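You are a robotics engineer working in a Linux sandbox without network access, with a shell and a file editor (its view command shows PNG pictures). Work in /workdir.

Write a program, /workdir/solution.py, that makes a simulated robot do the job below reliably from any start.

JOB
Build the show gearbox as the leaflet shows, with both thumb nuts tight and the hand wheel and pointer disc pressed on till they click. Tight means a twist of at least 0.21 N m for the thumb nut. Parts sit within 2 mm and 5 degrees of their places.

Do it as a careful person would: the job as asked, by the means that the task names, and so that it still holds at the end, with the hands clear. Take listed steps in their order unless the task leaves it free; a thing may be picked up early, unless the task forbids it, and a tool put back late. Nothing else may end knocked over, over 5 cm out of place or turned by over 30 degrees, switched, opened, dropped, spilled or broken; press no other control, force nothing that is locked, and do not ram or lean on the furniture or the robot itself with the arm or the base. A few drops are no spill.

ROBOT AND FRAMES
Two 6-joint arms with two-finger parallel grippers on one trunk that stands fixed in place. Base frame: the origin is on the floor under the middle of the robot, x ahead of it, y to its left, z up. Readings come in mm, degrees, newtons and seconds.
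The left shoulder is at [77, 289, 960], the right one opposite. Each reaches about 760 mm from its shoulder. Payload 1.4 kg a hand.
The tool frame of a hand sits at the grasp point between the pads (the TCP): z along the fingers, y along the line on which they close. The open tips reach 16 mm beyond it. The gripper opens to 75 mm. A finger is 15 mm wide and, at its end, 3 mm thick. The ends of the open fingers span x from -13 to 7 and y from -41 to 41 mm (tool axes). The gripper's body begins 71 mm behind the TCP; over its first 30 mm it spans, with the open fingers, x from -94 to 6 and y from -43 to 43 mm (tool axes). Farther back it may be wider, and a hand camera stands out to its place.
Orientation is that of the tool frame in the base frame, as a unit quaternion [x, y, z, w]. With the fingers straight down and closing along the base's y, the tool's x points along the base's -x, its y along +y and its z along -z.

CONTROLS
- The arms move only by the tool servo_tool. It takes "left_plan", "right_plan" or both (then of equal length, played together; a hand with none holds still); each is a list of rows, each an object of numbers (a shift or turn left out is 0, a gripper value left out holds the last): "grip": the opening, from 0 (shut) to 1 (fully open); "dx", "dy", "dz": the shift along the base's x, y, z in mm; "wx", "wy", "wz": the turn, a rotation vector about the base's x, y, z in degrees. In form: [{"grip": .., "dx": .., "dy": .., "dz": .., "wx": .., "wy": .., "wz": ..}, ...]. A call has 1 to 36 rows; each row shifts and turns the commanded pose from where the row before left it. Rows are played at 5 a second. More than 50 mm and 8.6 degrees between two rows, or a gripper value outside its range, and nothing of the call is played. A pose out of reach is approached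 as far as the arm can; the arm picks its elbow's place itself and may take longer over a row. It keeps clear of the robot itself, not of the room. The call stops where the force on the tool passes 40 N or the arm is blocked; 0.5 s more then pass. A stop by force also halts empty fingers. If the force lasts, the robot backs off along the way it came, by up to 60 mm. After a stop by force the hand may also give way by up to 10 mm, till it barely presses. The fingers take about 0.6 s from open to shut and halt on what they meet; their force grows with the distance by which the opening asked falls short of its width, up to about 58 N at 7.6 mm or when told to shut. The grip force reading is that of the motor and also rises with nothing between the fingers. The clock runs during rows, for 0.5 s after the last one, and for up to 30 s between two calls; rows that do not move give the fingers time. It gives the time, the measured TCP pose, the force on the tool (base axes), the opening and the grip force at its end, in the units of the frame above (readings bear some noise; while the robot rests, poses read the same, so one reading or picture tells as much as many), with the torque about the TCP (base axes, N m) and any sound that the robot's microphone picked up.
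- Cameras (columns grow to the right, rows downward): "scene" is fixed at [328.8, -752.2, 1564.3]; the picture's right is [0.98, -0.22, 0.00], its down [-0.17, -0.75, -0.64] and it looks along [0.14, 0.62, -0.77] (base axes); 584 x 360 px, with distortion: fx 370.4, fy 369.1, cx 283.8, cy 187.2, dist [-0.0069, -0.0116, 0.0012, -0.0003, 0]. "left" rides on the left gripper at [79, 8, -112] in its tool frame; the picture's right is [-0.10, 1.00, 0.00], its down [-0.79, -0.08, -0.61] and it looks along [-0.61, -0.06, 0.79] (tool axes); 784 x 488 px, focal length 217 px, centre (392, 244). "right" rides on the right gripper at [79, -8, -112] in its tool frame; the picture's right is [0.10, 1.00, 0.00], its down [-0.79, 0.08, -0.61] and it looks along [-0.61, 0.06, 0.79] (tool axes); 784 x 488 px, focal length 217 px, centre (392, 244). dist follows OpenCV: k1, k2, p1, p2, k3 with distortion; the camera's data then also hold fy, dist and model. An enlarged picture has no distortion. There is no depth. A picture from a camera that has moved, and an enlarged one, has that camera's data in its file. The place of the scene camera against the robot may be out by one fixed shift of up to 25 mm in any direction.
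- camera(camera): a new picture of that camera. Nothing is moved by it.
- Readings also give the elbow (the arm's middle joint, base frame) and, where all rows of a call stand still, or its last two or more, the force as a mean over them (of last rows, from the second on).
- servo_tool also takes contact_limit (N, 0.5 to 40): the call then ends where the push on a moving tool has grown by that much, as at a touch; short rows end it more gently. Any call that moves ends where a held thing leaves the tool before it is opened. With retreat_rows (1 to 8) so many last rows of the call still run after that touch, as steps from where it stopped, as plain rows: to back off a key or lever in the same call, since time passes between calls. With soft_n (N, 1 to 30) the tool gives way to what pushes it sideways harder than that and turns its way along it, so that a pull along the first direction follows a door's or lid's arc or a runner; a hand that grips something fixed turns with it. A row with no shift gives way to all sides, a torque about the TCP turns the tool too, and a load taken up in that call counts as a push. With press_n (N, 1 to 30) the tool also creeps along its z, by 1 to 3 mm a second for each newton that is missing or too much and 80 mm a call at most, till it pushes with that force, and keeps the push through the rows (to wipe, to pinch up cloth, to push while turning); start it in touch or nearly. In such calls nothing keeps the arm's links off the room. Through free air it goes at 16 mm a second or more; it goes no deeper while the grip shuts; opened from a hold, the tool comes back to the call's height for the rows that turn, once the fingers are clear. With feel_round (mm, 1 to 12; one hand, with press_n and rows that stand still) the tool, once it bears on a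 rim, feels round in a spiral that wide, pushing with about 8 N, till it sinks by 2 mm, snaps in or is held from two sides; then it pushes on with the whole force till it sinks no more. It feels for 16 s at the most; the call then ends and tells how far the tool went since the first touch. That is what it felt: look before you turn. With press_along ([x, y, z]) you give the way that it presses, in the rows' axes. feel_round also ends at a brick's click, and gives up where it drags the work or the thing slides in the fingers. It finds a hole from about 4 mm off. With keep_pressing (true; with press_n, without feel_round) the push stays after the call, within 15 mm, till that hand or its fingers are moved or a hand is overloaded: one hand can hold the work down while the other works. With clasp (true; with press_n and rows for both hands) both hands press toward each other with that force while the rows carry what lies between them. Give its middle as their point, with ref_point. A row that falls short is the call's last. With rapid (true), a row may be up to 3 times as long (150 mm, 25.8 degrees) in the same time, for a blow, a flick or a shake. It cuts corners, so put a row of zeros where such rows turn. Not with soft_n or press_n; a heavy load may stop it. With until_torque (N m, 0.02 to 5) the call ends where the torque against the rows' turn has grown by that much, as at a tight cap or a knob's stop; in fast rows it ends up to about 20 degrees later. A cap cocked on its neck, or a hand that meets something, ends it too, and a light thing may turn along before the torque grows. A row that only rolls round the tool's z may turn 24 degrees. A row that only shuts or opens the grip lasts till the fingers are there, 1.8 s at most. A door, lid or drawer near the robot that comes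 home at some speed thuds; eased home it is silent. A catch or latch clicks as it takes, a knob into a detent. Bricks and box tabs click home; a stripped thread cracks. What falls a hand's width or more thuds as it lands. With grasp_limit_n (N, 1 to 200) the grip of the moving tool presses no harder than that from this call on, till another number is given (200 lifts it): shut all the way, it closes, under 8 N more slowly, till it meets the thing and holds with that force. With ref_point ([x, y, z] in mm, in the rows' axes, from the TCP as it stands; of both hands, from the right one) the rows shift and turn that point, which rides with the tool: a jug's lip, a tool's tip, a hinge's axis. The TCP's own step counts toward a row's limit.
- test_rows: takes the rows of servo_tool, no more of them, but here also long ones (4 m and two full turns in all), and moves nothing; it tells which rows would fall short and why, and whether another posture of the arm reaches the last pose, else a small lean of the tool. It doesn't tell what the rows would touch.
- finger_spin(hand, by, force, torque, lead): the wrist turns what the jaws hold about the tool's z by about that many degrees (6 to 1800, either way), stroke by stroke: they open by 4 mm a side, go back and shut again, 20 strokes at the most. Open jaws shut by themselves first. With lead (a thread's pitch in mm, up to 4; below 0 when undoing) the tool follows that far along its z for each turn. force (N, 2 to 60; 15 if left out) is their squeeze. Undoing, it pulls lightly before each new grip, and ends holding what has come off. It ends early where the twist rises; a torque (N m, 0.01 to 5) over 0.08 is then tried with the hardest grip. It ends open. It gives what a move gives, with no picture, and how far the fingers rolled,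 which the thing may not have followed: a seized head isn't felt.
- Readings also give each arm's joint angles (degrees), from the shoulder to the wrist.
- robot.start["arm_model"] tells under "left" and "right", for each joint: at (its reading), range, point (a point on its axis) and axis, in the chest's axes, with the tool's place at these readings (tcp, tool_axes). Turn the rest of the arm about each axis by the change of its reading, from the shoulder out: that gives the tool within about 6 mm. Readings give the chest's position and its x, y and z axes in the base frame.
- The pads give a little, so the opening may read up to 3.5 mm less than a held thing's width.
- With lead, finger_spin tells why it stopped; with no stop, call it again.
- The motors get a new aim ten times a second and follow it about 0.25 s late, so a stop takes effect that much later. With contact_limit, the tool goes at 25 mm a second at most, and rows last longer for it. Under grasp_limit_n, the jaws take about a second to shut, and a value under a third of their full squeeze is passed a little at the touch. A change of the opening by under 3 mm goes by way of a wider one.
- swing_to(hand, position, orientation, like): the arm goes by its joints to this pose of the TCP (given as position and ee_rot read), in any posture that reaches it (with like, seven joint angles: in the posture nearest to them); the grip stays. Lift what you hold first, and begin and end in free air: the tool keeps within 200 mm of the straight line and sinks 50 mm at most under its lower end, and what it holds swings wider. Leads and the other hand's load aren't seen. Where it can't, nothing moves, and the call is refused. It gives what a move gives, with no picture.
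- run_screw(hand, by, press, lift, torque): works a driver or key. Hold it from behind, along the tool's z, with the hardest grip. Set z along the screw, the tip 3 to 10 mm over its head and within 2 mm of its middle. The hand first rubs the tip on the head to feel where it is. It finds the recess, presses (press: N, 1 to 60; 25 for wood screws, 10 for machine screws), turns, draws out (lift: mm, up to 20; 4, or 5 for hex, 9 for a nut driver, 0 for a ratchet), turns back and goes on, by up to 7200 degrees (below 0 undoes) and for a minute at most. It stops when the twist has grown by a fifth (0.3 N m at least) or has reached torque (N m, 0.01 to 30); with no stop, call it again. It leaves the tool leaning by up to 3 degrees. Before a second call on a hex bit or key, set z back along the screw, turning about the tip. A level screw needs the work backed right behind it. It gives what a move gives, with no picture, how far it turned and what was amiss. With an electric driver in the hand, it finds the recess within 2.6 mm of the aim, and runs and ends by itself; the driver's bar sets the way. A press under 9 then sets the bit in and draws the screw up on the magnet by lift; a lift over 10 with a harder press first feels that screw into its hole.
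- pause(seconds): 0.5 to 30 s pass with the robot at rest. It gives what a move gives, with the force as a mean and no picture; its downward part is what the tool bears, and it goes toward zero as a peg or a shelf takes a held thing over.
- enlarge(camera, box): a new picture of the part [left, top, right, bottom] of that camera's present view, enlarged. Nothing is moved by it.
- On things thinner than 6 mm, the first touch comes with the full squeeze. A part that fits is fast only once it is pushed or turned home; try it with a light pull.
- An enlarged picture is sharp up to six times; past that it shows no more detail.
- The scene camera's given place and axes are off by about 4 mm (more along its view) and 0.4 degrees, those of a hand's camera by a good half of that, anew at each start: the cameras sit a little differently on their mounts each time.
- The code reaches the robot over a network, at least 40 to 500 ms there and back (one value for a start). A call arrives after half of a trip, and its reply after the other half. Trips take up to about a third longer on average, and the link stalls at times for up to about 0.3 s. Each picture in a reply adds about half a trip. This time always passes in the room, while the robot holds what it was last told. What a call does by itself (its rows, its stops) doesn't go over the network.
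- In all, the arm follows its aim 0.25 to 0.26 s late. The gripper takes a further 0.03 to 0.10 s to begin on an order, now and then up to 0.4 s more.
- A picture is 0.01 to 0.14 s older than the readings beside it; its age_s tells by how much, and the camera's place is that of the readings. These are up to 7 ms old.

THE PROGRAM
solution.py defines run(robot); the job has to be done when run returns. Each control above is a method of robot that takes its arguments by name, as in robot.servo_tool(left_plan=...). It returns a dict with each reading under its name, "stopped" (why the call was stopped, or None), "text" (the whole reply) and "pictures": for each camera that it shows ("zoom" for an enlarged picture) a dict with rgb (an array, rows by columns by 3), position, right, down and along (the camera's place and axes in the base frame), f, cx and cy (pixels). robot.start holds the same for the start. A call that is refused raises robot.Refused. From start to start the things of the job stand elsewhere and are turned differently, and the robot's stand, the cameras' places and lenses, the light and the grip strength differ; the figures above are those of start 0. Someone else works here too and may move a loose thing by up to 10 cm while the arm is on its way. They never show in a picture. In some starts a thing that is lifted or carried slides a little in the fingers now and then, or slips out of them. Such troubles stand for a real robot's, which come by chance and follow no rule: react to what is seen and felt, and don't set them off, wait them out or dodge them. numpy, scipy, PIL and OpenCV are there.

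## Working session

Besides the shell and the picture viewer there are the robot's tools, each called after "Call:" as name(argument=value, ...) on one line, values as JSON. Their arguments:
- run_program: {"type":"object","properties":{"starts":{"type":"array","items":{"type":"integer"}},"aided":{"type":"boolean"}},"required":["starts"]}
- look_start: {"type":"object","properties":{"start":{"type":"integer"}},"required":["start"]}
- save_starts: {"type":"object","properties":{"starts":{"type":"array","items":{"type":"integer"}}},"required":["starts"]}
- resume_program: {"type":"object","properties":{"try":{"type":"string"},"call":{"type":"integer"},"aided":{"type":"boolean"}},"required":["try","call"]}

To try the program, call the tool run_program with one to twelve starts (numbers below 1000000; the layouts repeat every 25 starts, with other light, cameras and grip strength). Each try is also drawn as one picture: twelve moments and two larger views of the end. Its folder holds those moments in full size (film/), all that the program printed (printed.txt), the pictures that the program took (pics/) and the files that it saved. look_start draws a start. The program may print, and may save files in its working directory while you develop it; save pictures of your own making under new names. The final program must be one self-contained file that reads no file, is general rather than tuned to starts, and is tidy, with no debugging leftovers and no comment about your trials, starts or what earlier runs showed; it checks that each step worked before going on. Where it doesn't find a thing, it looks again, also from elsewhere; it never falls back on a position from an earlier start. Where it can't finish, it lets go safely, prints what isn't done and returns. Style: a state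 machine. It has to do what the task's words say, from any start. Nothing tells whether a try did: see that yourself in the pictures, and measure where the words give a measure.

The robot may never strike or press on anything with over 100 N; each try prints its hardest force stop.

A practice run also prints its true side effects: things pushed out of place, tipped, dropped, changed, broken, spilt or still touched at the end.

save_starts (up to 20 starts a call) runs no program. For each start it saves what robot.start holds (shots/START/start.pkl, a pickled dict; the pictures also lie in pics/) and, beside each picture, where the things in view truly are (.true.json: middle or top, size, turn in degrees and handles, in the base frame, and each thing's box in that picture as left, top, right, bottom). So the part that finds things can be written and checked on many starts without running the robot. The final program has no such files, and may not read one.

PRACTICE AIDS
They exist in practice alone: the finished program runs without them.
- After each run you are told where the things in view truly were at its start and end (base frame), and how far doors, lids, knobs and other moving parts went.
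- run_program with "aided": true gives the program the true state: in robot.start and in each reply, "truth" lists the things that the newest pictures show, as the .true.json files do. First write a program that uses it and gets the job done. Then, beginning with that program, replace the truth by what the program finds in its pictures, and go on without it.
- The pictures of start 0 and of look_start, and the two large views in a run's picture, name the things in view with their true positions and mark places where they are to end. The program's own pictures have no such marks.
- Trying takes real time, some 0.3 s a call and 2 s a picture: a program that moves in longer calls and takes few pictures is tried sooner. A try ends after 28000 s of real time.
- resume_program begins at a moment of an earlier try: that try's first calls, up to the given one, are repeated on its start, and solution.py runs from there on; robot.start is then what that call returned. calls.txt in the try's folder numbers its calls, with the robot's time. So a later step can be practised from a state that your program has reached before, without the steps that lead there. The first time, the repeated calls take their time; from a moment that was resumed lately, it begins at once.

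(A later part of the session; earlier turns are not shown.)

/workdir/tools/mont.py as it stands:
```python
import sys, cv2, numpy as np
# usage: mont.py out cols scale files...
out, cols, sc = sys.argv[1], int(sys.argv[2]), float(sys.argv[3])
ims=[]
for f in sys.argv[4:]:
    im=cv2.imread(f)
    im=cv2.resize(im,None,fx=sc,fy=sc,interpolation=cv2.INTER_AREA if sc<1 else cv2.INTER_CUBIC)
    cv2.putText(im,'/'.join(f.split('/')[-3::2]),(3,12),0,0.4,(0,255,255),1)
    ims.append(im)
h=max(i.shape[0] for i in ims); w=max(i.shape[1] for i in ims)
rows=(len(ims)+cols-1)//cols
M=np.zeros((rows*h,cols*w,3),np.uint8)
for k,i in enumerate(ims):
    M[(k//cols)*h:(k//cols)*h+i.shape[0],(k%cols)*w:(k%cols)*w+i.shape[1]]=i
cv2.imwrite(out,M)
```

View /workdir/view/a.png

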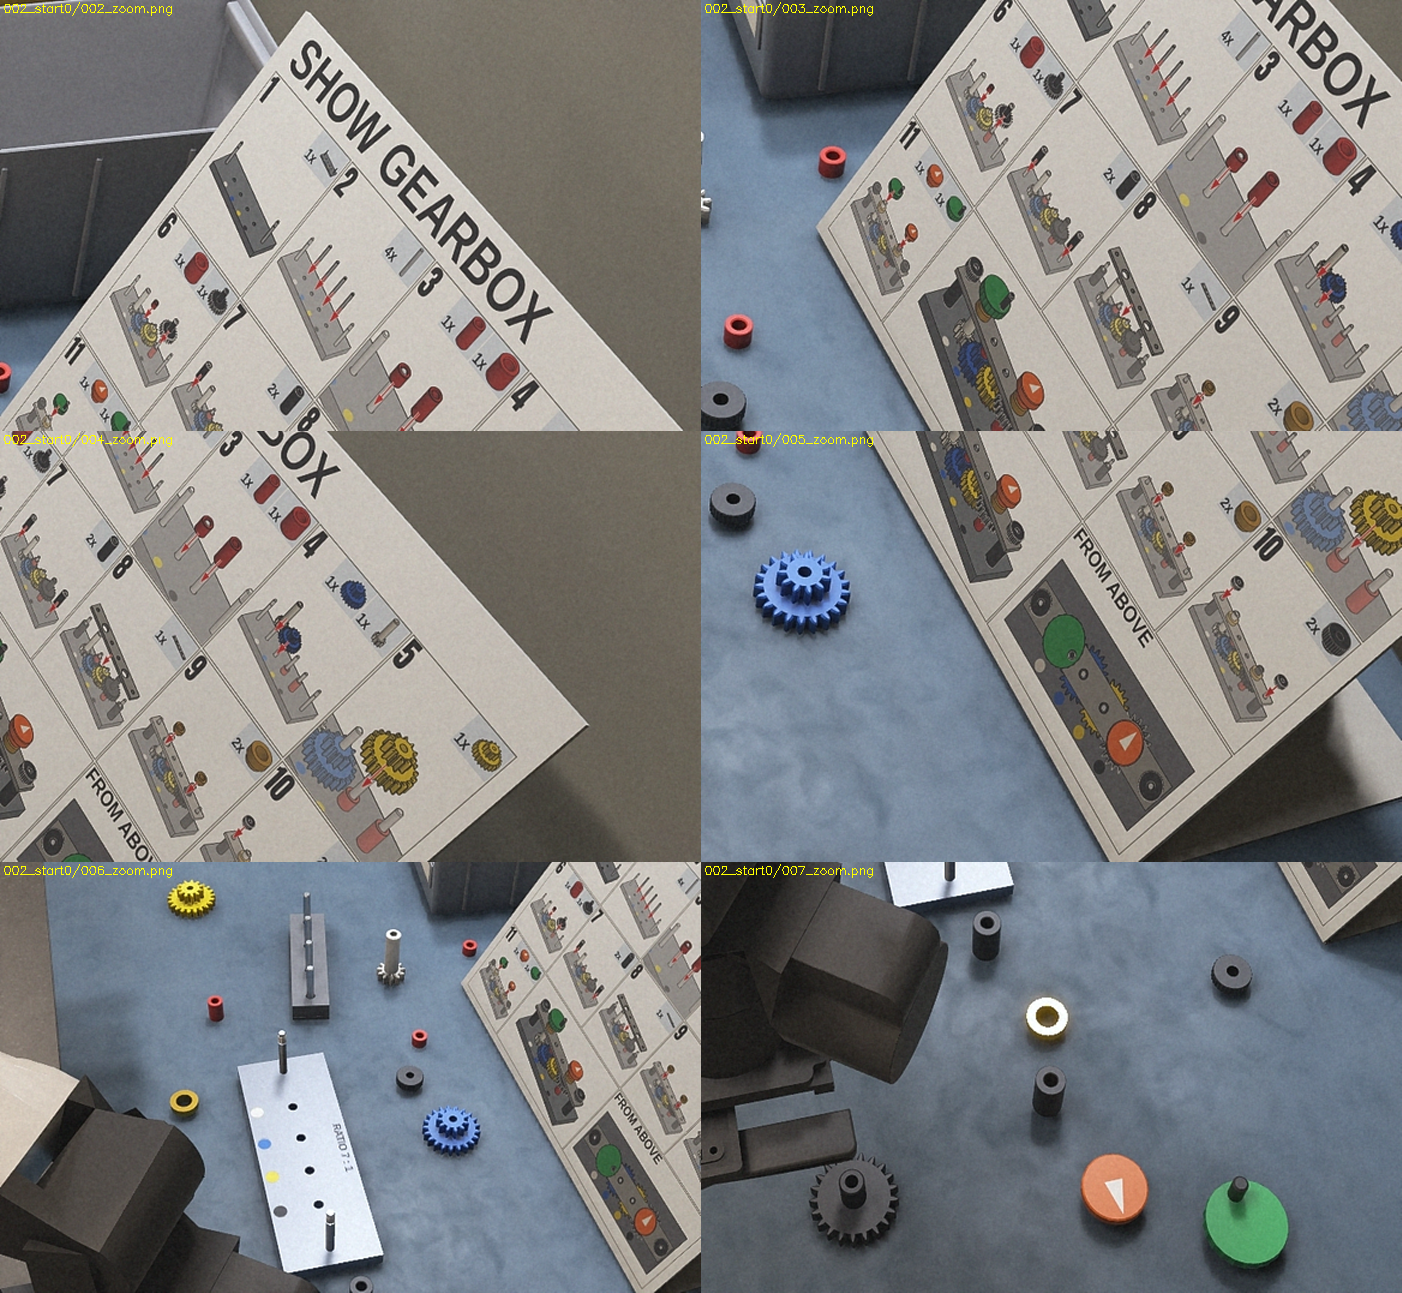

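View /workdir/view/b.png

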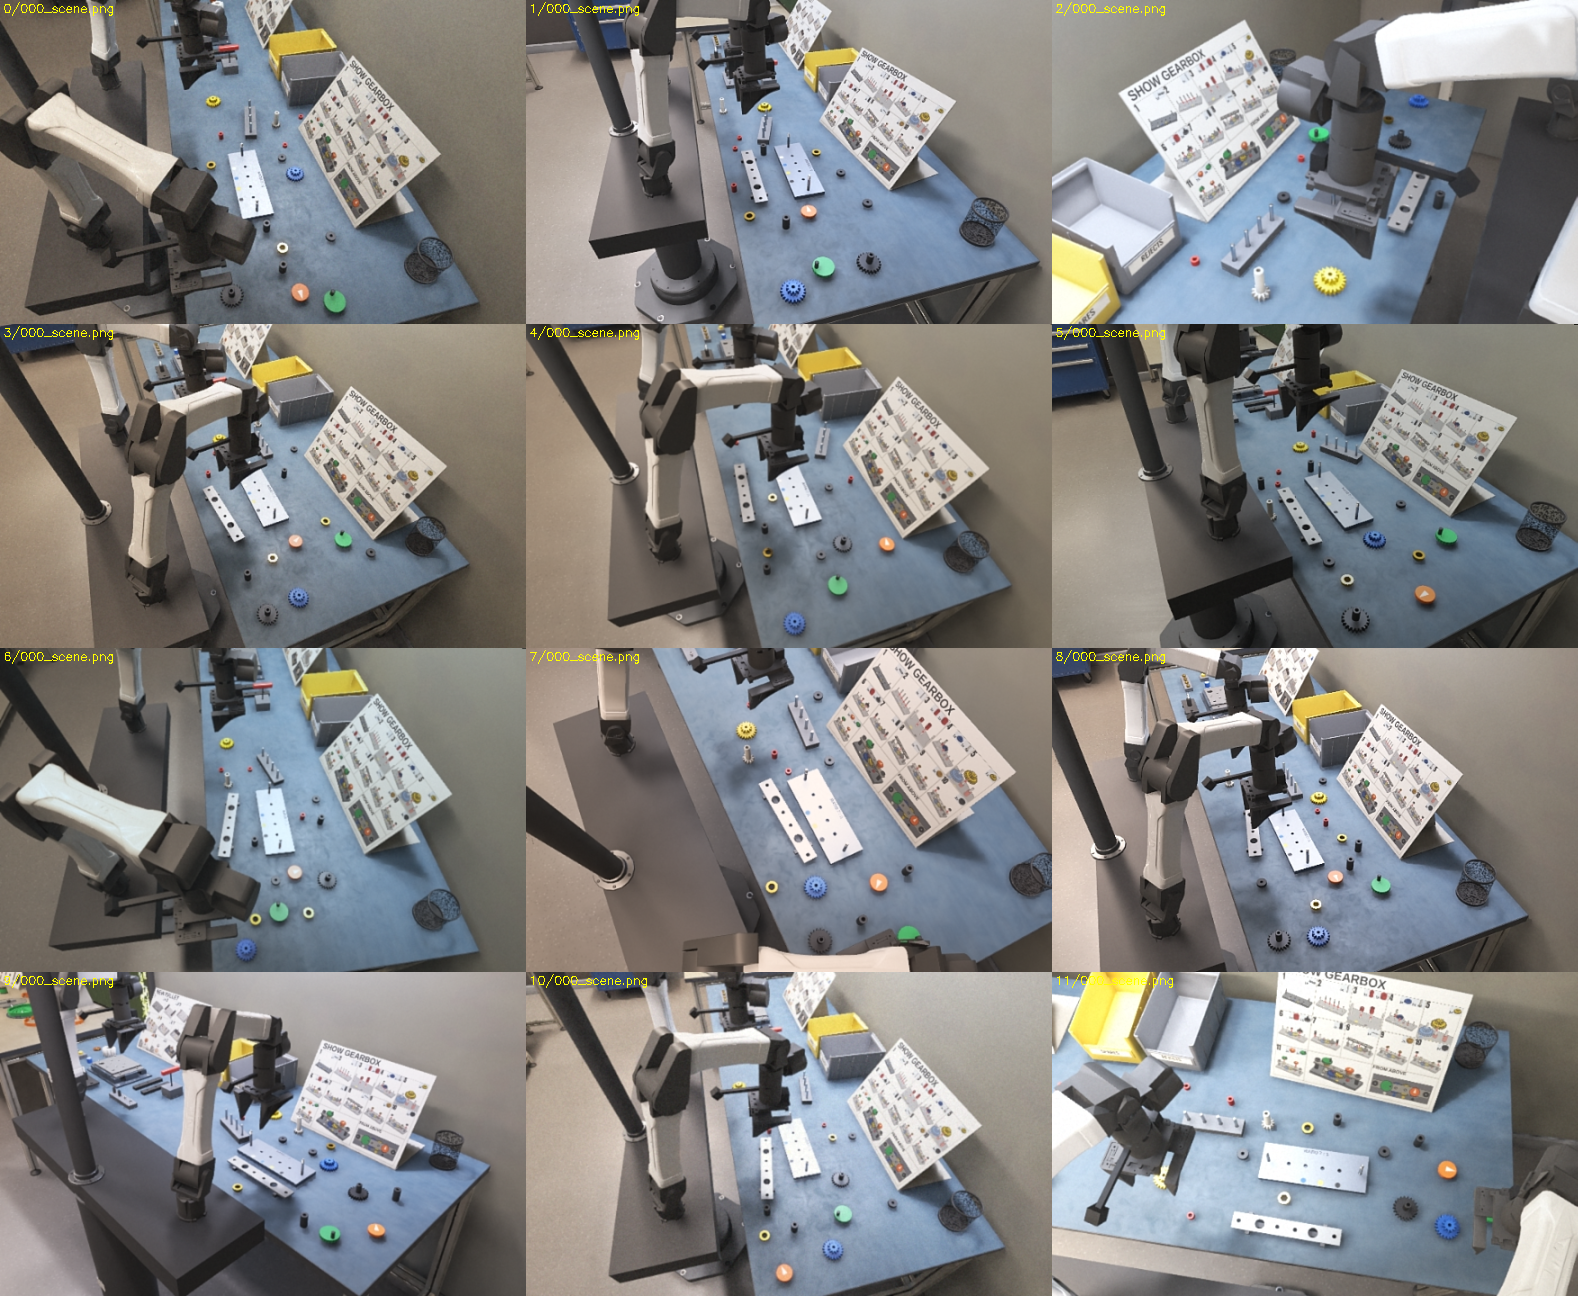

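```bash
cd /workdir; cat > solution.py <<'EOF'
import pickle
def run(robot):
    for y in (10,58,105):
        for x in (240,315,385):
            r = robot.enlarge(camera='scene', box=[x,y,x+90,y+56])
    for box in ([220,180,360,260],[190,255,330,315],[135,140,260,215],[230,140,330,200],[360,230,460,305],[350,165,460,235]):
        r = robot.enlarge(camera='scene', box=box)
EOF
python3 - <<'EOF'
import pickle,json
for s in range(12):
    d=pickle.load(open(f'/workdir/shots/{s}/start.pkl','rb'))
    print(s, d['left_position'], d['right_position'], d['chest position'], [ (k, [round(v) for v in p['position']], p['f'], p['rgb'].shape) for k,p in d['pictures'].items()])
    th={}
    for c in ('scene','left','right'):
        for t in json.load(open(f'/workdir/shots/{s}/pics/000_{c}.true.json'))['things']:
            th[(t['name'],tuple(t['centre']))]=t
    print('   ', [(k[0],[int(x) for x in k[1]]) for k in sorted(th)])
EOF
```

```text
0 [316.1, 106.0, 986.8] [249.9, -477.9, 957.2] [0.0, -0.0, 960.0] [('scene', [329, -752, 1564], 370.4, (360, 584, 3)), ('right', [170, -486, 1070], 216.8, (488, 784, 3)), ('left', [236, 114, 1098], 216.8, (488, 784, 3))]
    [('bridge plate', [299, -217, 755]), ('double gear', [402, 268, 752]), ('double gear', [603, -136, 752]), ('flanged bush', [351, -47, 747]), ('flanged bush', [496, -371, 747]), ('input pinion', [602, 95, 772]), ('long spacer', [402, 75, 752]), ('output gear', [344, -463, 759]), ('pillar', [469, -304, 759]), ('pillar', [482, -426, 759]), ('short spacer', [606, -10, 746]), ('short spacer', [701, 115, 746]), ('steel shaft', [503, 63, 774]), ('steel shaft', [511, 103, 774]), ('steel shaft', [518, 142, 774]), ('steel shaft', [525, 181, 774])]
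1 [305.9, 130.6, 958.9] [300.4, -146.3, 982.0] [-0.0, 0.1, 960.0] [('scene', [209, -951, 1423], 376.8, (360, 584, 3)), ('right', [222, -155, 1094], 216.8, (488, 784, 3)), ('left', [227, 140, 1071], 216.8, (488, 784, 3))]
    [('bridge plate', [315, -190, 755]), ('double gear', [326, -588, 752]), ('double gear', [437, 211, 752]), ('flanged bush', [273, -351, 747]), ('flanged bush', [539, -126, 747]), ('input pinion', [273, 223, 772]), ('long spacer', [249, -232, 752]), ('output gear', [520, -562, 759]), ('pillar', [361, -402, 759]), ('pillar', [370, -79, 759]), ('short spacer', [282, -35, 746]), ('short spacer', [306, 26, 746]), ('steel shaft', [385, -11, 774]), ('steel shaft', [398, 27, 774]), ('steel shaft', [410, 65, 774]), ('steel shaft', [422, 103, 774])]
2 [299.2, 252.2, 959.4] [290.5, -415.1, 956.0] [0.1, -0.1, 960.0] [('scene', [189, 682, 1383], 499.9, (360, 584, 3)), ('right', [212, -421, 1069], 216.8, (488, 784, 3)), ('left', [222, 261, 1072], 216.8, (488, 784, 3))]
    [('bridge plate', [315, -90, 755]), ('double gear', [382, 197, 752]), ('double gear', [414, -501, 752]), ('flanged bush', [380, -160, 747]), ('flanged bush', [460, -364, 747]), ('input pinion', [479, 272, 772]), ('long spacer', [540, -114, 752]), ('output gear', [402, -280, 759]), ('pillar', [259, -86, 759]), ('pillar', [531, -437, 759]), ('short spacer', [593, -106, 746]), ('short spacer', [624, 266, 746]), ('steel shaft', [542, 122, 774]), ('steel shaft', [545, 162, 774]), ('steel shaft', [548, 202, 774]), ('steel shaft', [551, 242, 774])]
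3 [291.3, 164.5, 994.9] [322.6, -89.3, 958.7] [-0.1, 0.1, 960.2] [('scene', [187, -654, 1584], 351.8, (360, 584, 3)), ('right', [243, -97, 1070], 216.8, (488, 784, 3)), ('left', [212, 173, 1106], 216.8, (488, 784, 3))]
    [('bridge plate', [308, -61, 755]), ('double gear', [410, -409, 752]), ('double gear', [413, 297, 752]), ('flanged bush', [393, -275, 747]), ('flanged bush', [603, -219, 747]), ('input pinion', [595, 328, 772]), ('long spacer', [314, 123, 752]), ('output gear', [314, -418, 759]), ('pillar', [304, -301, 759]), ('pillar', [569, 18, 759]), ('short spacer', [371, 227, 746]), ('short spacer', [490, 208, 746]), ('steel shaft', [553, 180, 774]), ('steel shaft', [553, 220, 774]), ('steel shaft', [553, 260, 774]), ('steel shaft', [554, 140, 774])]
4 [320.1, 103.5, 982.8] [350.6, -182.8, 958.5] [0.1, 0.1, 960.0] [('scene', [223, -730, 1562], 342.1, (360, 584, 3)), ('right', [271, -191, 1070], 216.8, (488, 784, 3)), ('left', [239, 111, 1094], 216.8, (488, 784, 3))]
    [('bridge plate', [292, -88, 755]), ('double gear', [324, -531, 752]), ('double gear', [464, 165, 752]), ('flanged bush', [311, -325, 747]), ('flanged bush', [377, -139, 747]), ('input pinion', [503, 264, 772]), ('long spacer', [653, -143, 752]), ('output gear', [530, -358, 759]), ('pillar', [294, -377, 759]), ('pillar', [322, -249, 759]), ('short spacer', [317, 154, 746]), ('short spacer', [490, 100, 746]), ('steel shaft', [599, 3, 774]), ('steel shaft', [619, 38, 774]), ('steel shaft', [638, 73, 774]), ('steel shaft', [657, 108, 774])]
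5 [295.4, 410.3, 957.6] [281.9, -177.6, 1021.2] [0.0, 0.2, 959.9] [('scene', [-8, -884, 1387], 396.5, (360, 584, 3)), ('right', [203, -186, 1134], 216.8, (488, 784, 3)), ('left', [217, 417, 1069], 216.8, (488, 784, 3))]
    [('bridge plate', [273, -211, 755]), ('double gear', [411, -377, 752]), ('double gear', [433, 122, 752]), ('flanged bush', [281, -461, 747]), ('flanged bush', [475, -471, 747]), ('input pinion', [204, -184, 772]), ('long spacer', [516, 184, 752]), ('output gear', [248, -551, 759]), ('pillar', [229, -39, 759]), ('pillar', [406, -18, 759]), ('short spacer', [278, -50, 746]), ('short spacer', [306, 12, 746]), ('steel shaft', [514, 78, 774]), ('steel shaft', [533, 42, 774]), ('steel shaft', [552, 7, 774]), ('steel shaft', [570, -28, 774])]
6 [350.4, 179.9, 958.9] [270.5, -452.2, 1016.1] [0.0, 0.0, 960.2] [('scene', [371, -652, 1602], 340.2, (360, 584, 3)), ('right', [190, -458, 1128], 216.8, (488, 784, 3)), ('left', [272, 187, 1071], 216.8, (488, 784, 3))]
    [('bridge plate', [357, -87, 755]), ('double gear', [371, -476, 752]), ('double gear', [377, 294, 752]), ('flanged bush', [404, -404, 747]), ('flanged bush', [551, -405, 747]), ('input pinion', [367, 83, 772]), ('long spacer', [601, -90, 752]), ('output gear', [627, -316, 759]), ('pillar', [431, -168, 759]), ('pillar', [656, -114, 759]), ('short spacer', [346, 156, 746]), ('short spacer', [452, 146, 746]), ('steel shaft', [507, 193, 774]), ('steel shaft', [520, 155, 774]), ('steel shaft', [532, 117, 774]), ('steel shaft', [544, 79, 774])]
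7 [372.7, 241.5, 958.2] [288.1, -420.7, 955.6] [0.1, -0.1, 960.0] [('scene', [188, -346, 1729], 456.3, (360, 584, 3)), ('right', [209, -427, 1068], 216.8, (488, 784, 3)), ('left', [294, 250, 1070], 216.8, (488, 784, 3))]
    [('bridge plate', [363, -13, 755]), ('double gear', [352, -198, 752]), ('double gear', [376, 281, 752]), ('flanged bush', [256, -155, 747]), ('flanged bush', [319, -428, 747]), ('input pinion', [346, 195, 772]), ('long spacer', [414, 174, 752]), ('output gear', [305, -314, 759]), ('pillar', [412, -315, 759]), ('pillar', [571, -258, 759]), ('short spacer', [420, 358, 746]), ('short spacer', [427, 113, 746]), ('steel shaft', [523, 169, 774]), ('steel shaft', [527, 209, 774]), ('steel shaft', [531, 249, 774]), ('steel shaft', [535, 289, 774])]
8 [336.9, 204.2, 959.3] [313.4, -114.0, 958.9] [0.0, 0.1, 959.9] [('scene', [151, -964, 1698], 499.9, (360, 584, 3)), ('right', [234, -123, 1071], 216.8, (488, 784, 3)), ('left', [258, 212, 1071], 216.8, (488, 784, 3))]
    [('bridge plate', [349, 49, 755]), ('double gear', [396, -378, 752]), ('double gear', [597, 117, 752]), ('flanged bush', [425, -289, 747]), ('flanged bush', [590, -87, 747]), ('input pinion', [337, 301, 772]), ('long spacer', [570, -6, 752]), ('output gear', [302, -354, 759]), ('pillar', [565, -197, 759]), ('pillar', [617, -142, 759]), ('short spacer', [381, 330, 746]), ('short spacer', [569, 58, 746]), ('steel shaft', [530, 160, 774]), ('steel shaft', [530, 200, 774]), ('steel shaft', [530, 240, 774]), ('steel shaft', [530, 280, 774])]
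9 [291.7, 413.7, 1000.6] [335.0, -207.8, 958.9] [0.0, 0.0, 960.1] [('scene', [-371, -971, 1554], 499.9, (360, 584, 3)), ('right', [256, -217, 1071], 216.8, (488, 784, 3)), ('left', [214, 420, 1113], 216.8, (488, 784, 3))]
    [('bridge plate', [362, -214, 755]), ('double gear', [561, -316, 752]), ('double gear', [665, 15, 752]), ('flanged bush', [284, -206, 747]), ('flanged bush', [645, -258, 747]), ('input pinion', [644, -120, 772]), ('long spacer', [387, 160, 752]), ('output gear', [514, -456, 759]), ('pillar', [310, -431, 759]), ('pillar', [571, -541, 759]), ('short spacer', [266, 42, 746]), ('short spacer', [567, 80, 746]), ('steel shaft', [472, -22, 774]), ('steel shaft', [483, 17, 774]), ('steel shaft', [494, 55, 774]), ('steel shaft', [505, 94, 774])]
10 [283.4, 178.8, 1002.5] [305.6, -134.4, 959.4] [-0.1, -0.1, 960.2] [('scene', [256, -712, 1559], 330.9, (360, 584, 3)), ('right', [226, -143, 1071], 216.8, (488, 784, 3)), ('left', [204, 185, 1114], 216.8, (488, 784, 3))]
    [('bridge plate', [334, -151, 755]), ('double gear', [302, 276, 752]), ('double gear', [457, -456, 752]), ('flanged bush', [283, -378, 747]), ('flanged bush', [587, -79, 747]), ('input pinion', [336, 141, 772]), ('long spacer', [374, 3, 752]), ('output gear', [556, -249, 759]), ('pillar', [304, -308, 759]), ('pillar', [370, -376, 759]), ('short spacer', [524, 317, 746]), ('short spacer', [579, -12, 746]), ('steel shaft', [552, 130, 774]), ('steel shaft', [560, 169, 774]), ('steel shaft', [567, 208, 774]), ('steel shaft', [574, 248, 774])]
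11 [289.5, 165.5, 1015.3] [279.3, -437.0, 956.5] [-0.1, 0.1, 959.9] [('scene', [120, -118, 1750], 499.9, (360, 584, 3)), ('right', [200, -442, 1069], 216.8, (488, 784, 3)), ('left', [211, 175, 1127], 216.8, (488, 784, 3))]
    [('bridge plate', [302, -50, 755]), ('double gear', [362, -406, 752]), ('double gear', [381, 251, 752]), ('flanged bush', [371, -33, 747]), ('flanged bush', [555, -59, 747]), ('input pinion', [554, 39, 772]), ('long spacer', [599, 142, 752]), ('output gear', [391, -310, 759]), ('pillar', [557, -329, 759]), ('pillar', [584, -128, 759]), ('short spacer', [300, 170, 746]), ('short spacer', [625, 264, 746]), ('steel shaft', [530, 110, 774]), ('steel shaft', [530, 150, 774]), ('steel shaft', [530, 190, 774]), ('steel shaft', [530, 230, 774])]
```

Call:
run_program(starts=[11], aided=true)

```text
start 11: the program ran to its end; ended at 2 s after 15 calls; force stops 0; side effects: none; picture: runs/003_start11/film.png
truly, at the start (base frame, mm): steel shaft middle [530.0, 230.0, 774.0], turned -90.0 degrees; steel shaft middle [530.0, 190.0, 774.0], turned -90.0 degrees; steel shaft middle [530.0, 150.0, 774.0], turned -90.0 degrees; steel shaft middle [530.0, 110.0, 774.0], turned -90.0 degrees; input pinion middle [554.0, 39.0, 772.0], turned 50.0 degrees; double gear middle [362.0, -406.0, 752.0], turned -125.0 degrees; double gear middle [381.0, 251.0, 752.0], turned 104.0 degrees; output gear middle [391.0, -310.0, 759.0], turned 27.0 degrees; short spacer middle [625.0, 264.0, 746.0], turned -137.0 degrees; short spacer middle [300.0, 170.0, 746.0], turned 177.0 degrees; long spacer middle [599.0, 142.0, 752.0], turned -137.0 degrees; bridge plate middle [302.0, -50.0, 755.0], turned -91.0 degrees; pillar middle [584.0, -128.0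, 759.0], turned 93.0 degrees; flanged bush middle [371.0, -33.0, 747.0], turned -122.0 degrees; pillar middle [557.0, -329.0, 759.0], turned -118.0 degrees; flanged bush middle [555.0, -59.0, 747.0], turned 21.0 degrees
truly, at the end (base frame, mm): steel shaft middle [530.0, 230.0, 774.0], turned -90.0 degrees; steel shaft middle [530.0, 190.0, 774.0], turned -90.0 degrees; steel shaft middle [530.0, 150.0, 774.0], turned -90.0 degrees; steel shaft middle [530.0, 110.0, 774.0], turned -90.0 degrees; input pinion middle [554.0, 39.0, 772.0], turned 50.0 degrees; double gear middle [362.0, -406.0, 752.0], turned -125.0 degrees; double gear middle [381.0, 251.0, 752.0], turned 104.0 degrees; output gear middle [391.0, -310.0, 759.0], turned 27.0 degrees; short spacer middle [625.0, 264.0, 746.0], turned -137.0 degrees; short spacer middle [300.0, 170.0, 746.0], turned 177.0 degrees; long spacer middle [599.0, 142.0, 752.0], turned -137.0 degrees; bridge plate middle [302.0, -50.0, 755.0], turned -91.0 degrees; pillar middle [584.0, -128.0, 759.0], turned 93.0 degrees; flanged bush middle [371.0, -33.0, 747.0], turned -122.0 degrees; pillar middle [557.0, -329.0, 759.0], turned -118.0 degrees; flanged bush middle [555.0, -59.0, 747.0], turned 21.0 degrees
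```

```bash
cd /workdir; python3 tools/mont.py view/a.png 3 1.0 runs/003_start11/pics/00[1-9]_zoom.png; python3 tools/mont.py view/b.png 3 1.0 runs/003_start11/pics/01[0-5]_zoom.png; cat runs/003_start11/pics/010_zoom.json runs/003_start11/pics/000_scene.json
```

```text
{"position": [119.7, -118.1, 1749.7], "right": [0.1508, -0.9886, 0.0], "down": [-0.9094, -0.1387, -0.392], "along": [0.3875, 0.0591, -0.92], "f": 2084.7, "cx": 265.9, "cy": 42.5, "age_s": 0.025}{"position": [119.7, -118.1, 1749.7], "right": [0.1508, -0.9886, 0.0], "down": [-0.9094, -0.1387, -0.392], "along": [0.3875, 0.0591, -0.92], "f": 499.9, "cx": 283.8, "cy": 187.2, "fy": 498.1, "dist": [-0.0069, -0.0116, 0.0012, -0.0003, 0], "model": "radial", "age_s": 0.023}
```

View /workdir/view/a.png

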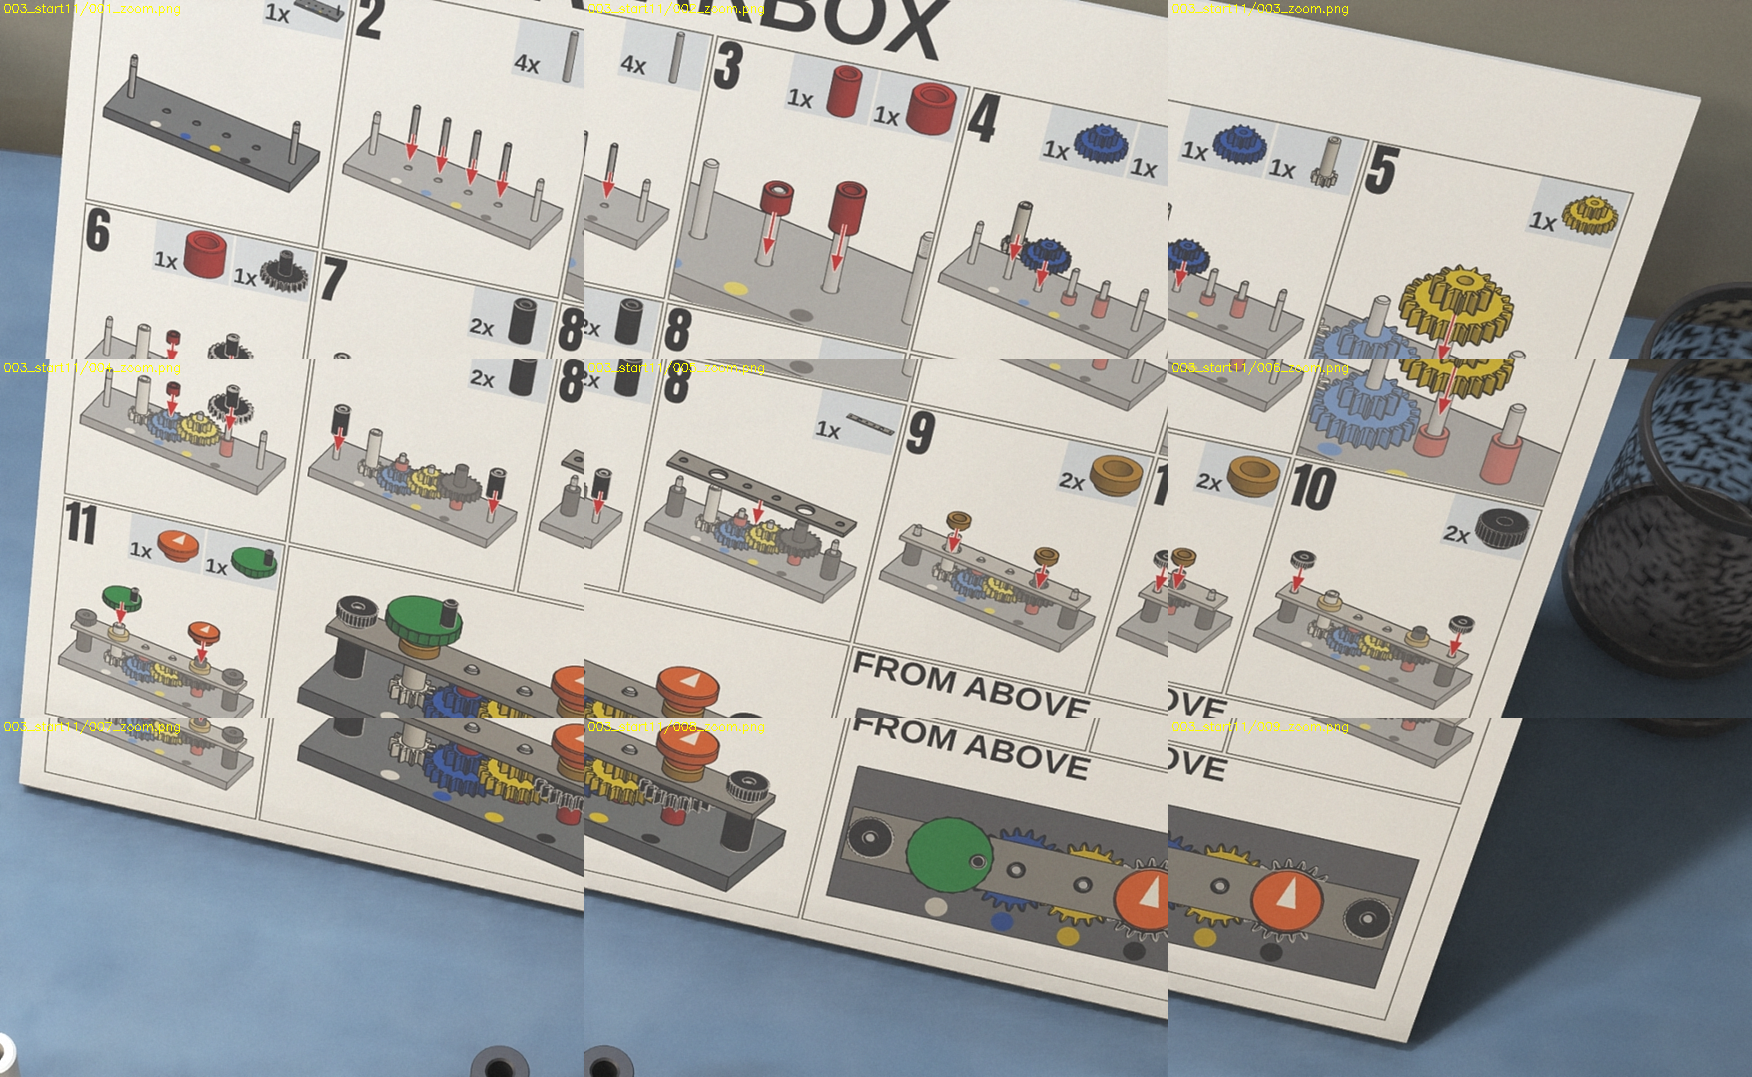

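View /workdir/view/b.png

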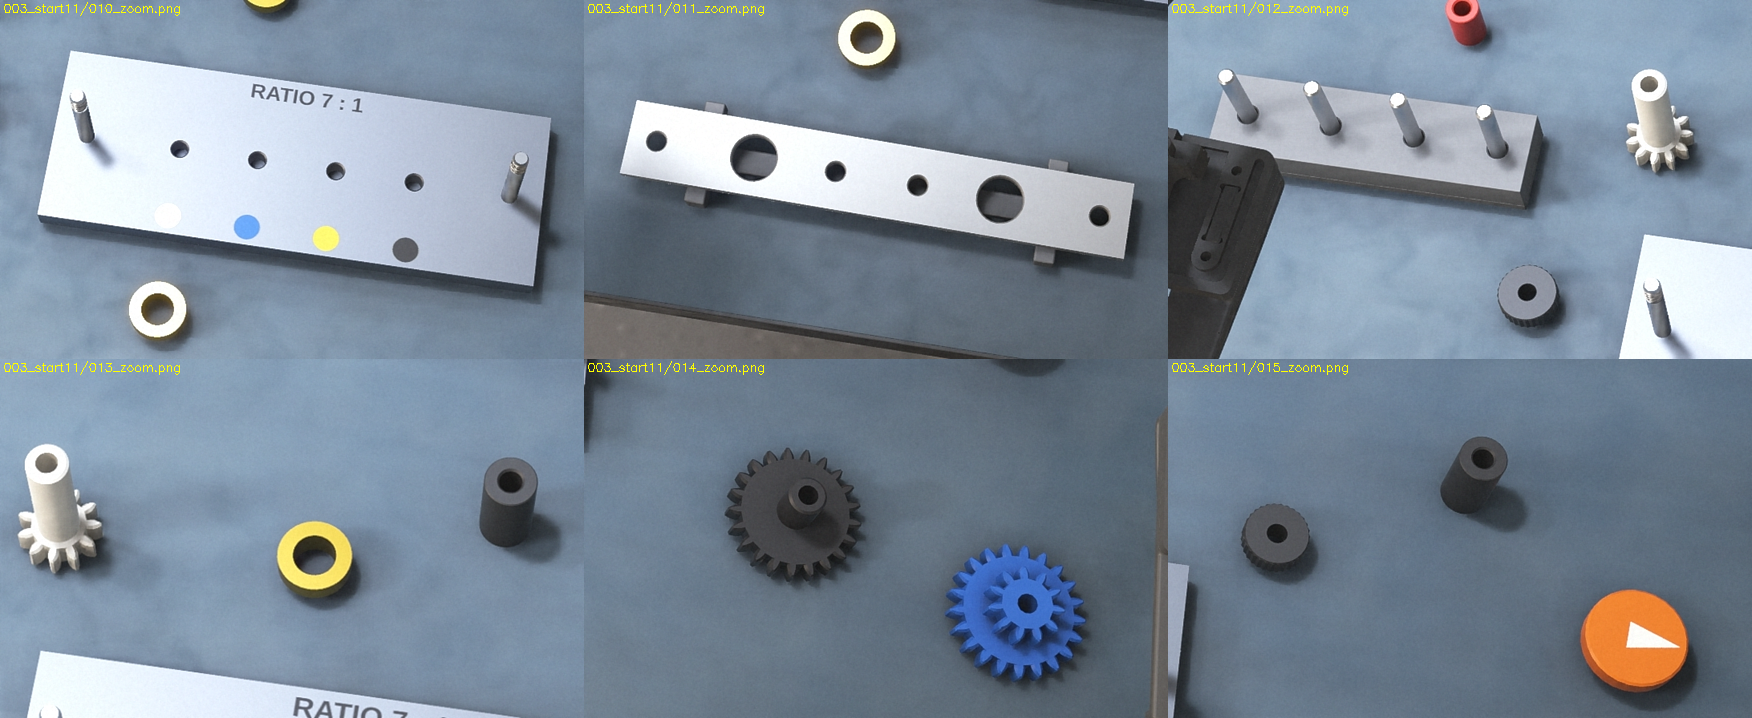

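```bash
cd /workdir
cat > solution.py <<'EOF'
import pickle, time, numpy as np
from scipy.spatial.transform import Rotation as Rot
def run(robot):
    log=[]
    def call(name, **k):
        t=time.time()
        r=getattr(robot,name)(**k)
        log.append((name,k,{a:b for a,b in r.items() if a!='pictures'}))
        print(name, 'real %.2f'%(time.time()-t), list(r.get('pictures',{}).keys()))
        return r
    r=call('servo_tool', right_plan=[{'dx':0}])
    print(r['text']); print(r.keys())
    def show(r): print(r['time'], r['right_position'], np.round((Rot.from_quat(r['right_ee_rot'])*Rot.from_quat([0,1,0,0]).inv()).as_rotvec(degrees=True),2), r['right_contact_force'], r['right_joint angles'], r['stopped'])
    show(r)
    for plan in ([{'dx':0}]*3,[{'dx':25,'dy':40}]*6,[{'dx':0}]*3,[{'dz':-20}]*4,[{'dx':0}]*3):
        r=call('servo_tool', right_plan=plan); show(r)
    for ax in ('dx','dy','dz'):
        for d in [1]*8+[-1]*12+[1]*4:
            r=robot.servo_tool(right_plan=[{ax:d}]); print(ax,d,end=' '); show(r)
    r=call('camera',camera='right'); print(r['text'], r.keys(), {k:v for k,v in r['pictures']['right'].items() if k!='rgb'})
    r=call('enlarge',camera='right',box=[300,180,480,300]); print(r['text'], r.keys(), {k:v for k,v in r['pictures']['zoom'].items() if k!='rgb'}, r['pictures']['zoom']['rgb'].shape)
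    r=call('enlarge',camera='right',box=[350,180,430,300]); print(r['text'], r.keys(), {k:v for k,v in r['pictures']['zoom'].items() if k!='rgb'}, r['pictures']['zoom']['rgb'].shape)
    r=call('test_rows',right_plan=[{'dx':400}]); print(r)
    r=call('test_rows',right_plan=[{'dx':10}]); print(r)
    r=call('pause',seconds=0.5); print(r)
EOF
```

```text
(no output)
```

Call:
run_program(starts=[11])

```text
start 11: the program ran to its end; ended at 65 s after 84 calls; force stops 0; side effects: none; picture: runs/004_start11/film.png
truly, at the start (base frame, mm): steel shaft middle [530.0, 230.0, 774.0], turned -90.0 degrees; steel shaft middle [530.0, 190.0, 774.0], turned -90.0 degrees; steel shaft middle [530.0, 150.0, 774.0], turned -90.0 degrees; steel shaft middle [530.0, 110.0, 774.0], turned -90.0 degrees; input pinion middle [554.0, 39.0, 772.0], turned 50.0 degrees; double gear middle [362.0, -406.0, 752.0], turned -125.0 degrees; double gear middle [381.0, 251.0, 752.0], turned 104.0 degrees; output gear middle [391.0, -310.0, 759.0], turned 27.0 degrees; short spacer middle [625.0, 264.0, 746.0], turned -137.0 degrees; short spacer middle [300.0, 170.0, 746.0], turned 177.0 degrees; long spacer middle [599.0, 142.0, 752.0], turned -137.0 degrees; bridge plate middle [302.0, -50.0, 755.0], turned -91.0 degrees; pillar middle [584.0, -128.0, 759.0], turned 93.0 degrees; flanged bush middle [371.0, -33.0, 747.0], turned -122.0 degrees; pillar middle [557.0, -329.0, 759.0], turned -118.0 degrees; flanged bush middle [555.0, -59.0, 747.0], turned 21.0 degrees
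truly, at the end (base frame, mm): steel shaft middle [530.0, 230.0, 774.0], turned -90.0 degrees; steel shaft middle [530.0, 190.0, 774.0], turned -90.0 degrees; steel shaft middle [530.0, 150.0, 774.0], turned -90.0 degrees; steel shaft middle [530.0, 110.0, 774.0], turned -90.0 degrees; input pinion middle [554.0, 39.0, 772.0], turned 50.0 degrees; double gear middle [362.0, -406.0, 752.0], turned -125.0 degrees; double gear middle [381.0, 251.0, 752.0], turned 104.0 degrees; output gear middle [391.0, -310.0, 759.0], turned 27.0 degrees; short spacer middle [625.0, 264.0, 746.0], turned -137.0 degrees; short spacer middle [300.0, 170.0, 746.0], turned 177.0 degrees; long spacer middle [599.0, 142.0, 752.0], turned -137.0 degrees; bridge plate middle [302.0, -50.0, 755.0], turned -91.0 degrees; pillar middle [584.0, -128.0, 759.0], turned 93.0 degrees; flanged bush middle [371.0, -33.0, 747.0], turned -122.0 degrees; pillar middle [557.0, -329.0, 759.0], turned -118.0 degrees; flanged bush middle [555.0, -59.0, 747.0], turned 21.0 degrees
an f, cx and cy of its own', 'pictures']) {'position': array([ 350.2, -202.8,  987.5]), 'right': array([-0.0936,  0.9956, -0.008 ]), 'down': array([0.7875, 0.0789, 0.6112]), 'along': array([ 0.6092,  0.0508, -0.7914]), 'f': 881.6, 'cx': 400.1, 'cy': 260.3, 'age_s': 0.023} (488, 784, 3)
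test_rows real 0.21 []
{'stopped': None, 'text': 'right hand would fall short: row 1 (row 1: joint 4 at its end (1 is at the shoulder); short by 315.0 mm and 0.0 degrees; no clear posture reaches the last pose from here)', 'right hand would fall short': 'row 1 (row 1: joint 4 at its end (1 is at the shoulder); short by 315.0 mm and 0.0 degrees; no clear posture reaches the last pose from here)', 'pictures': {}}
test_rows real 0.17 []
{'stopped': None, 'text': 'every row is in reach', 'every row is in reach': '', 'pictures': {}}
pause real 0.75 []
{'stopped': None, 'text': 'time: 65.3\nleft_position: [289.5, 165.5, 1015.3]\nleft_ee_rot: [-0.001, 1.0, -0.003, 0.0]\nleft_contact_force: [-0.3, 0.2, -0.2]\nleft_mean force: [0.03, -0.06, 0.0]\nleft_torque: [-0.01, 0.02, 0.01]\nleft_opening: 75.0\nleft_grasp_force: 0.1\nleft_joint angles: [26.0, 7.5, 0.0, 88.6, 83.8, 89.7, 26.1]\nleft_elbow: [109.0, 276.1, 1221.9]\nright_position: [429.3, -196.1, 875.4]\nright_ee_rot: [0.002, 1.0, -0.004, 0.0]\nright_contact_force: [-0.1, -0.6, -0.2]\nright_mean force: [-0.43, -0.27, -0.14]\nright_torque: [0.04, 0.04, -0.01]\nright_opening: 75.0\nright_grasp_force: 0.1\nright_joint angles: [14.3, 37.4, 0.0, 78.8, 64.0, 90.5, 14.5]\nright_elbow: [235.1, -256.0, 1170.0]\nchest position: [-0.1, 0.1, 959.9]\nchest axes: [[1.0, 0.0, 0.0], [0.0, 1.0, 0.0], [0.0, 0.0, 1.0]]', 'time': 65.3, 'left_position': [289.5, 165.5, 1015.3], 'left_ee_rot': [-0.001, 1.0, -0.003, 0.0], 'left_contact_force': [-0.3, 0.2, -0.2], 'left_mean force': [0.03, -0.06, 0.0], 'left_torque': [-0.01, 0.02, 0.01], 'left_opening': 75.0, 'left_grasp_force': 0.1, 'left_joint angles': [26.0, 7.5, 0.0, 88.6, 83.8, 89.7, 26.1], 'left_elbow': [109.0, 276.1, 1221.9], 'right_position': [429.3, -196.1, 875.4], 'right_ee_rot': [0.002, 1.0,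 -0.004, 0.0], 'right_contact_force': [-0.1, -0.6, -0.2], 'right_mean force': [-0.43, -0.27, -0.14], 'right_torque': [0.04, 0.04, -0.01], 'right_opening': 75.0, 'right_grasp_force': 0.1, 'right_joint angles': [14.3, 37.4, 0.0, 78.8, 64.0, 90.5, 14.5], 'right_elbow': [235.1, -256.0, 1170.0], 'chest position': [-0.1, 0.1, 959.9], 'chest axes': [[1.0, 0.0, 0.0], [0.0, 1.0, 0.0], [0.0, 0.0, 1.0]], 'pictures': {}}
```

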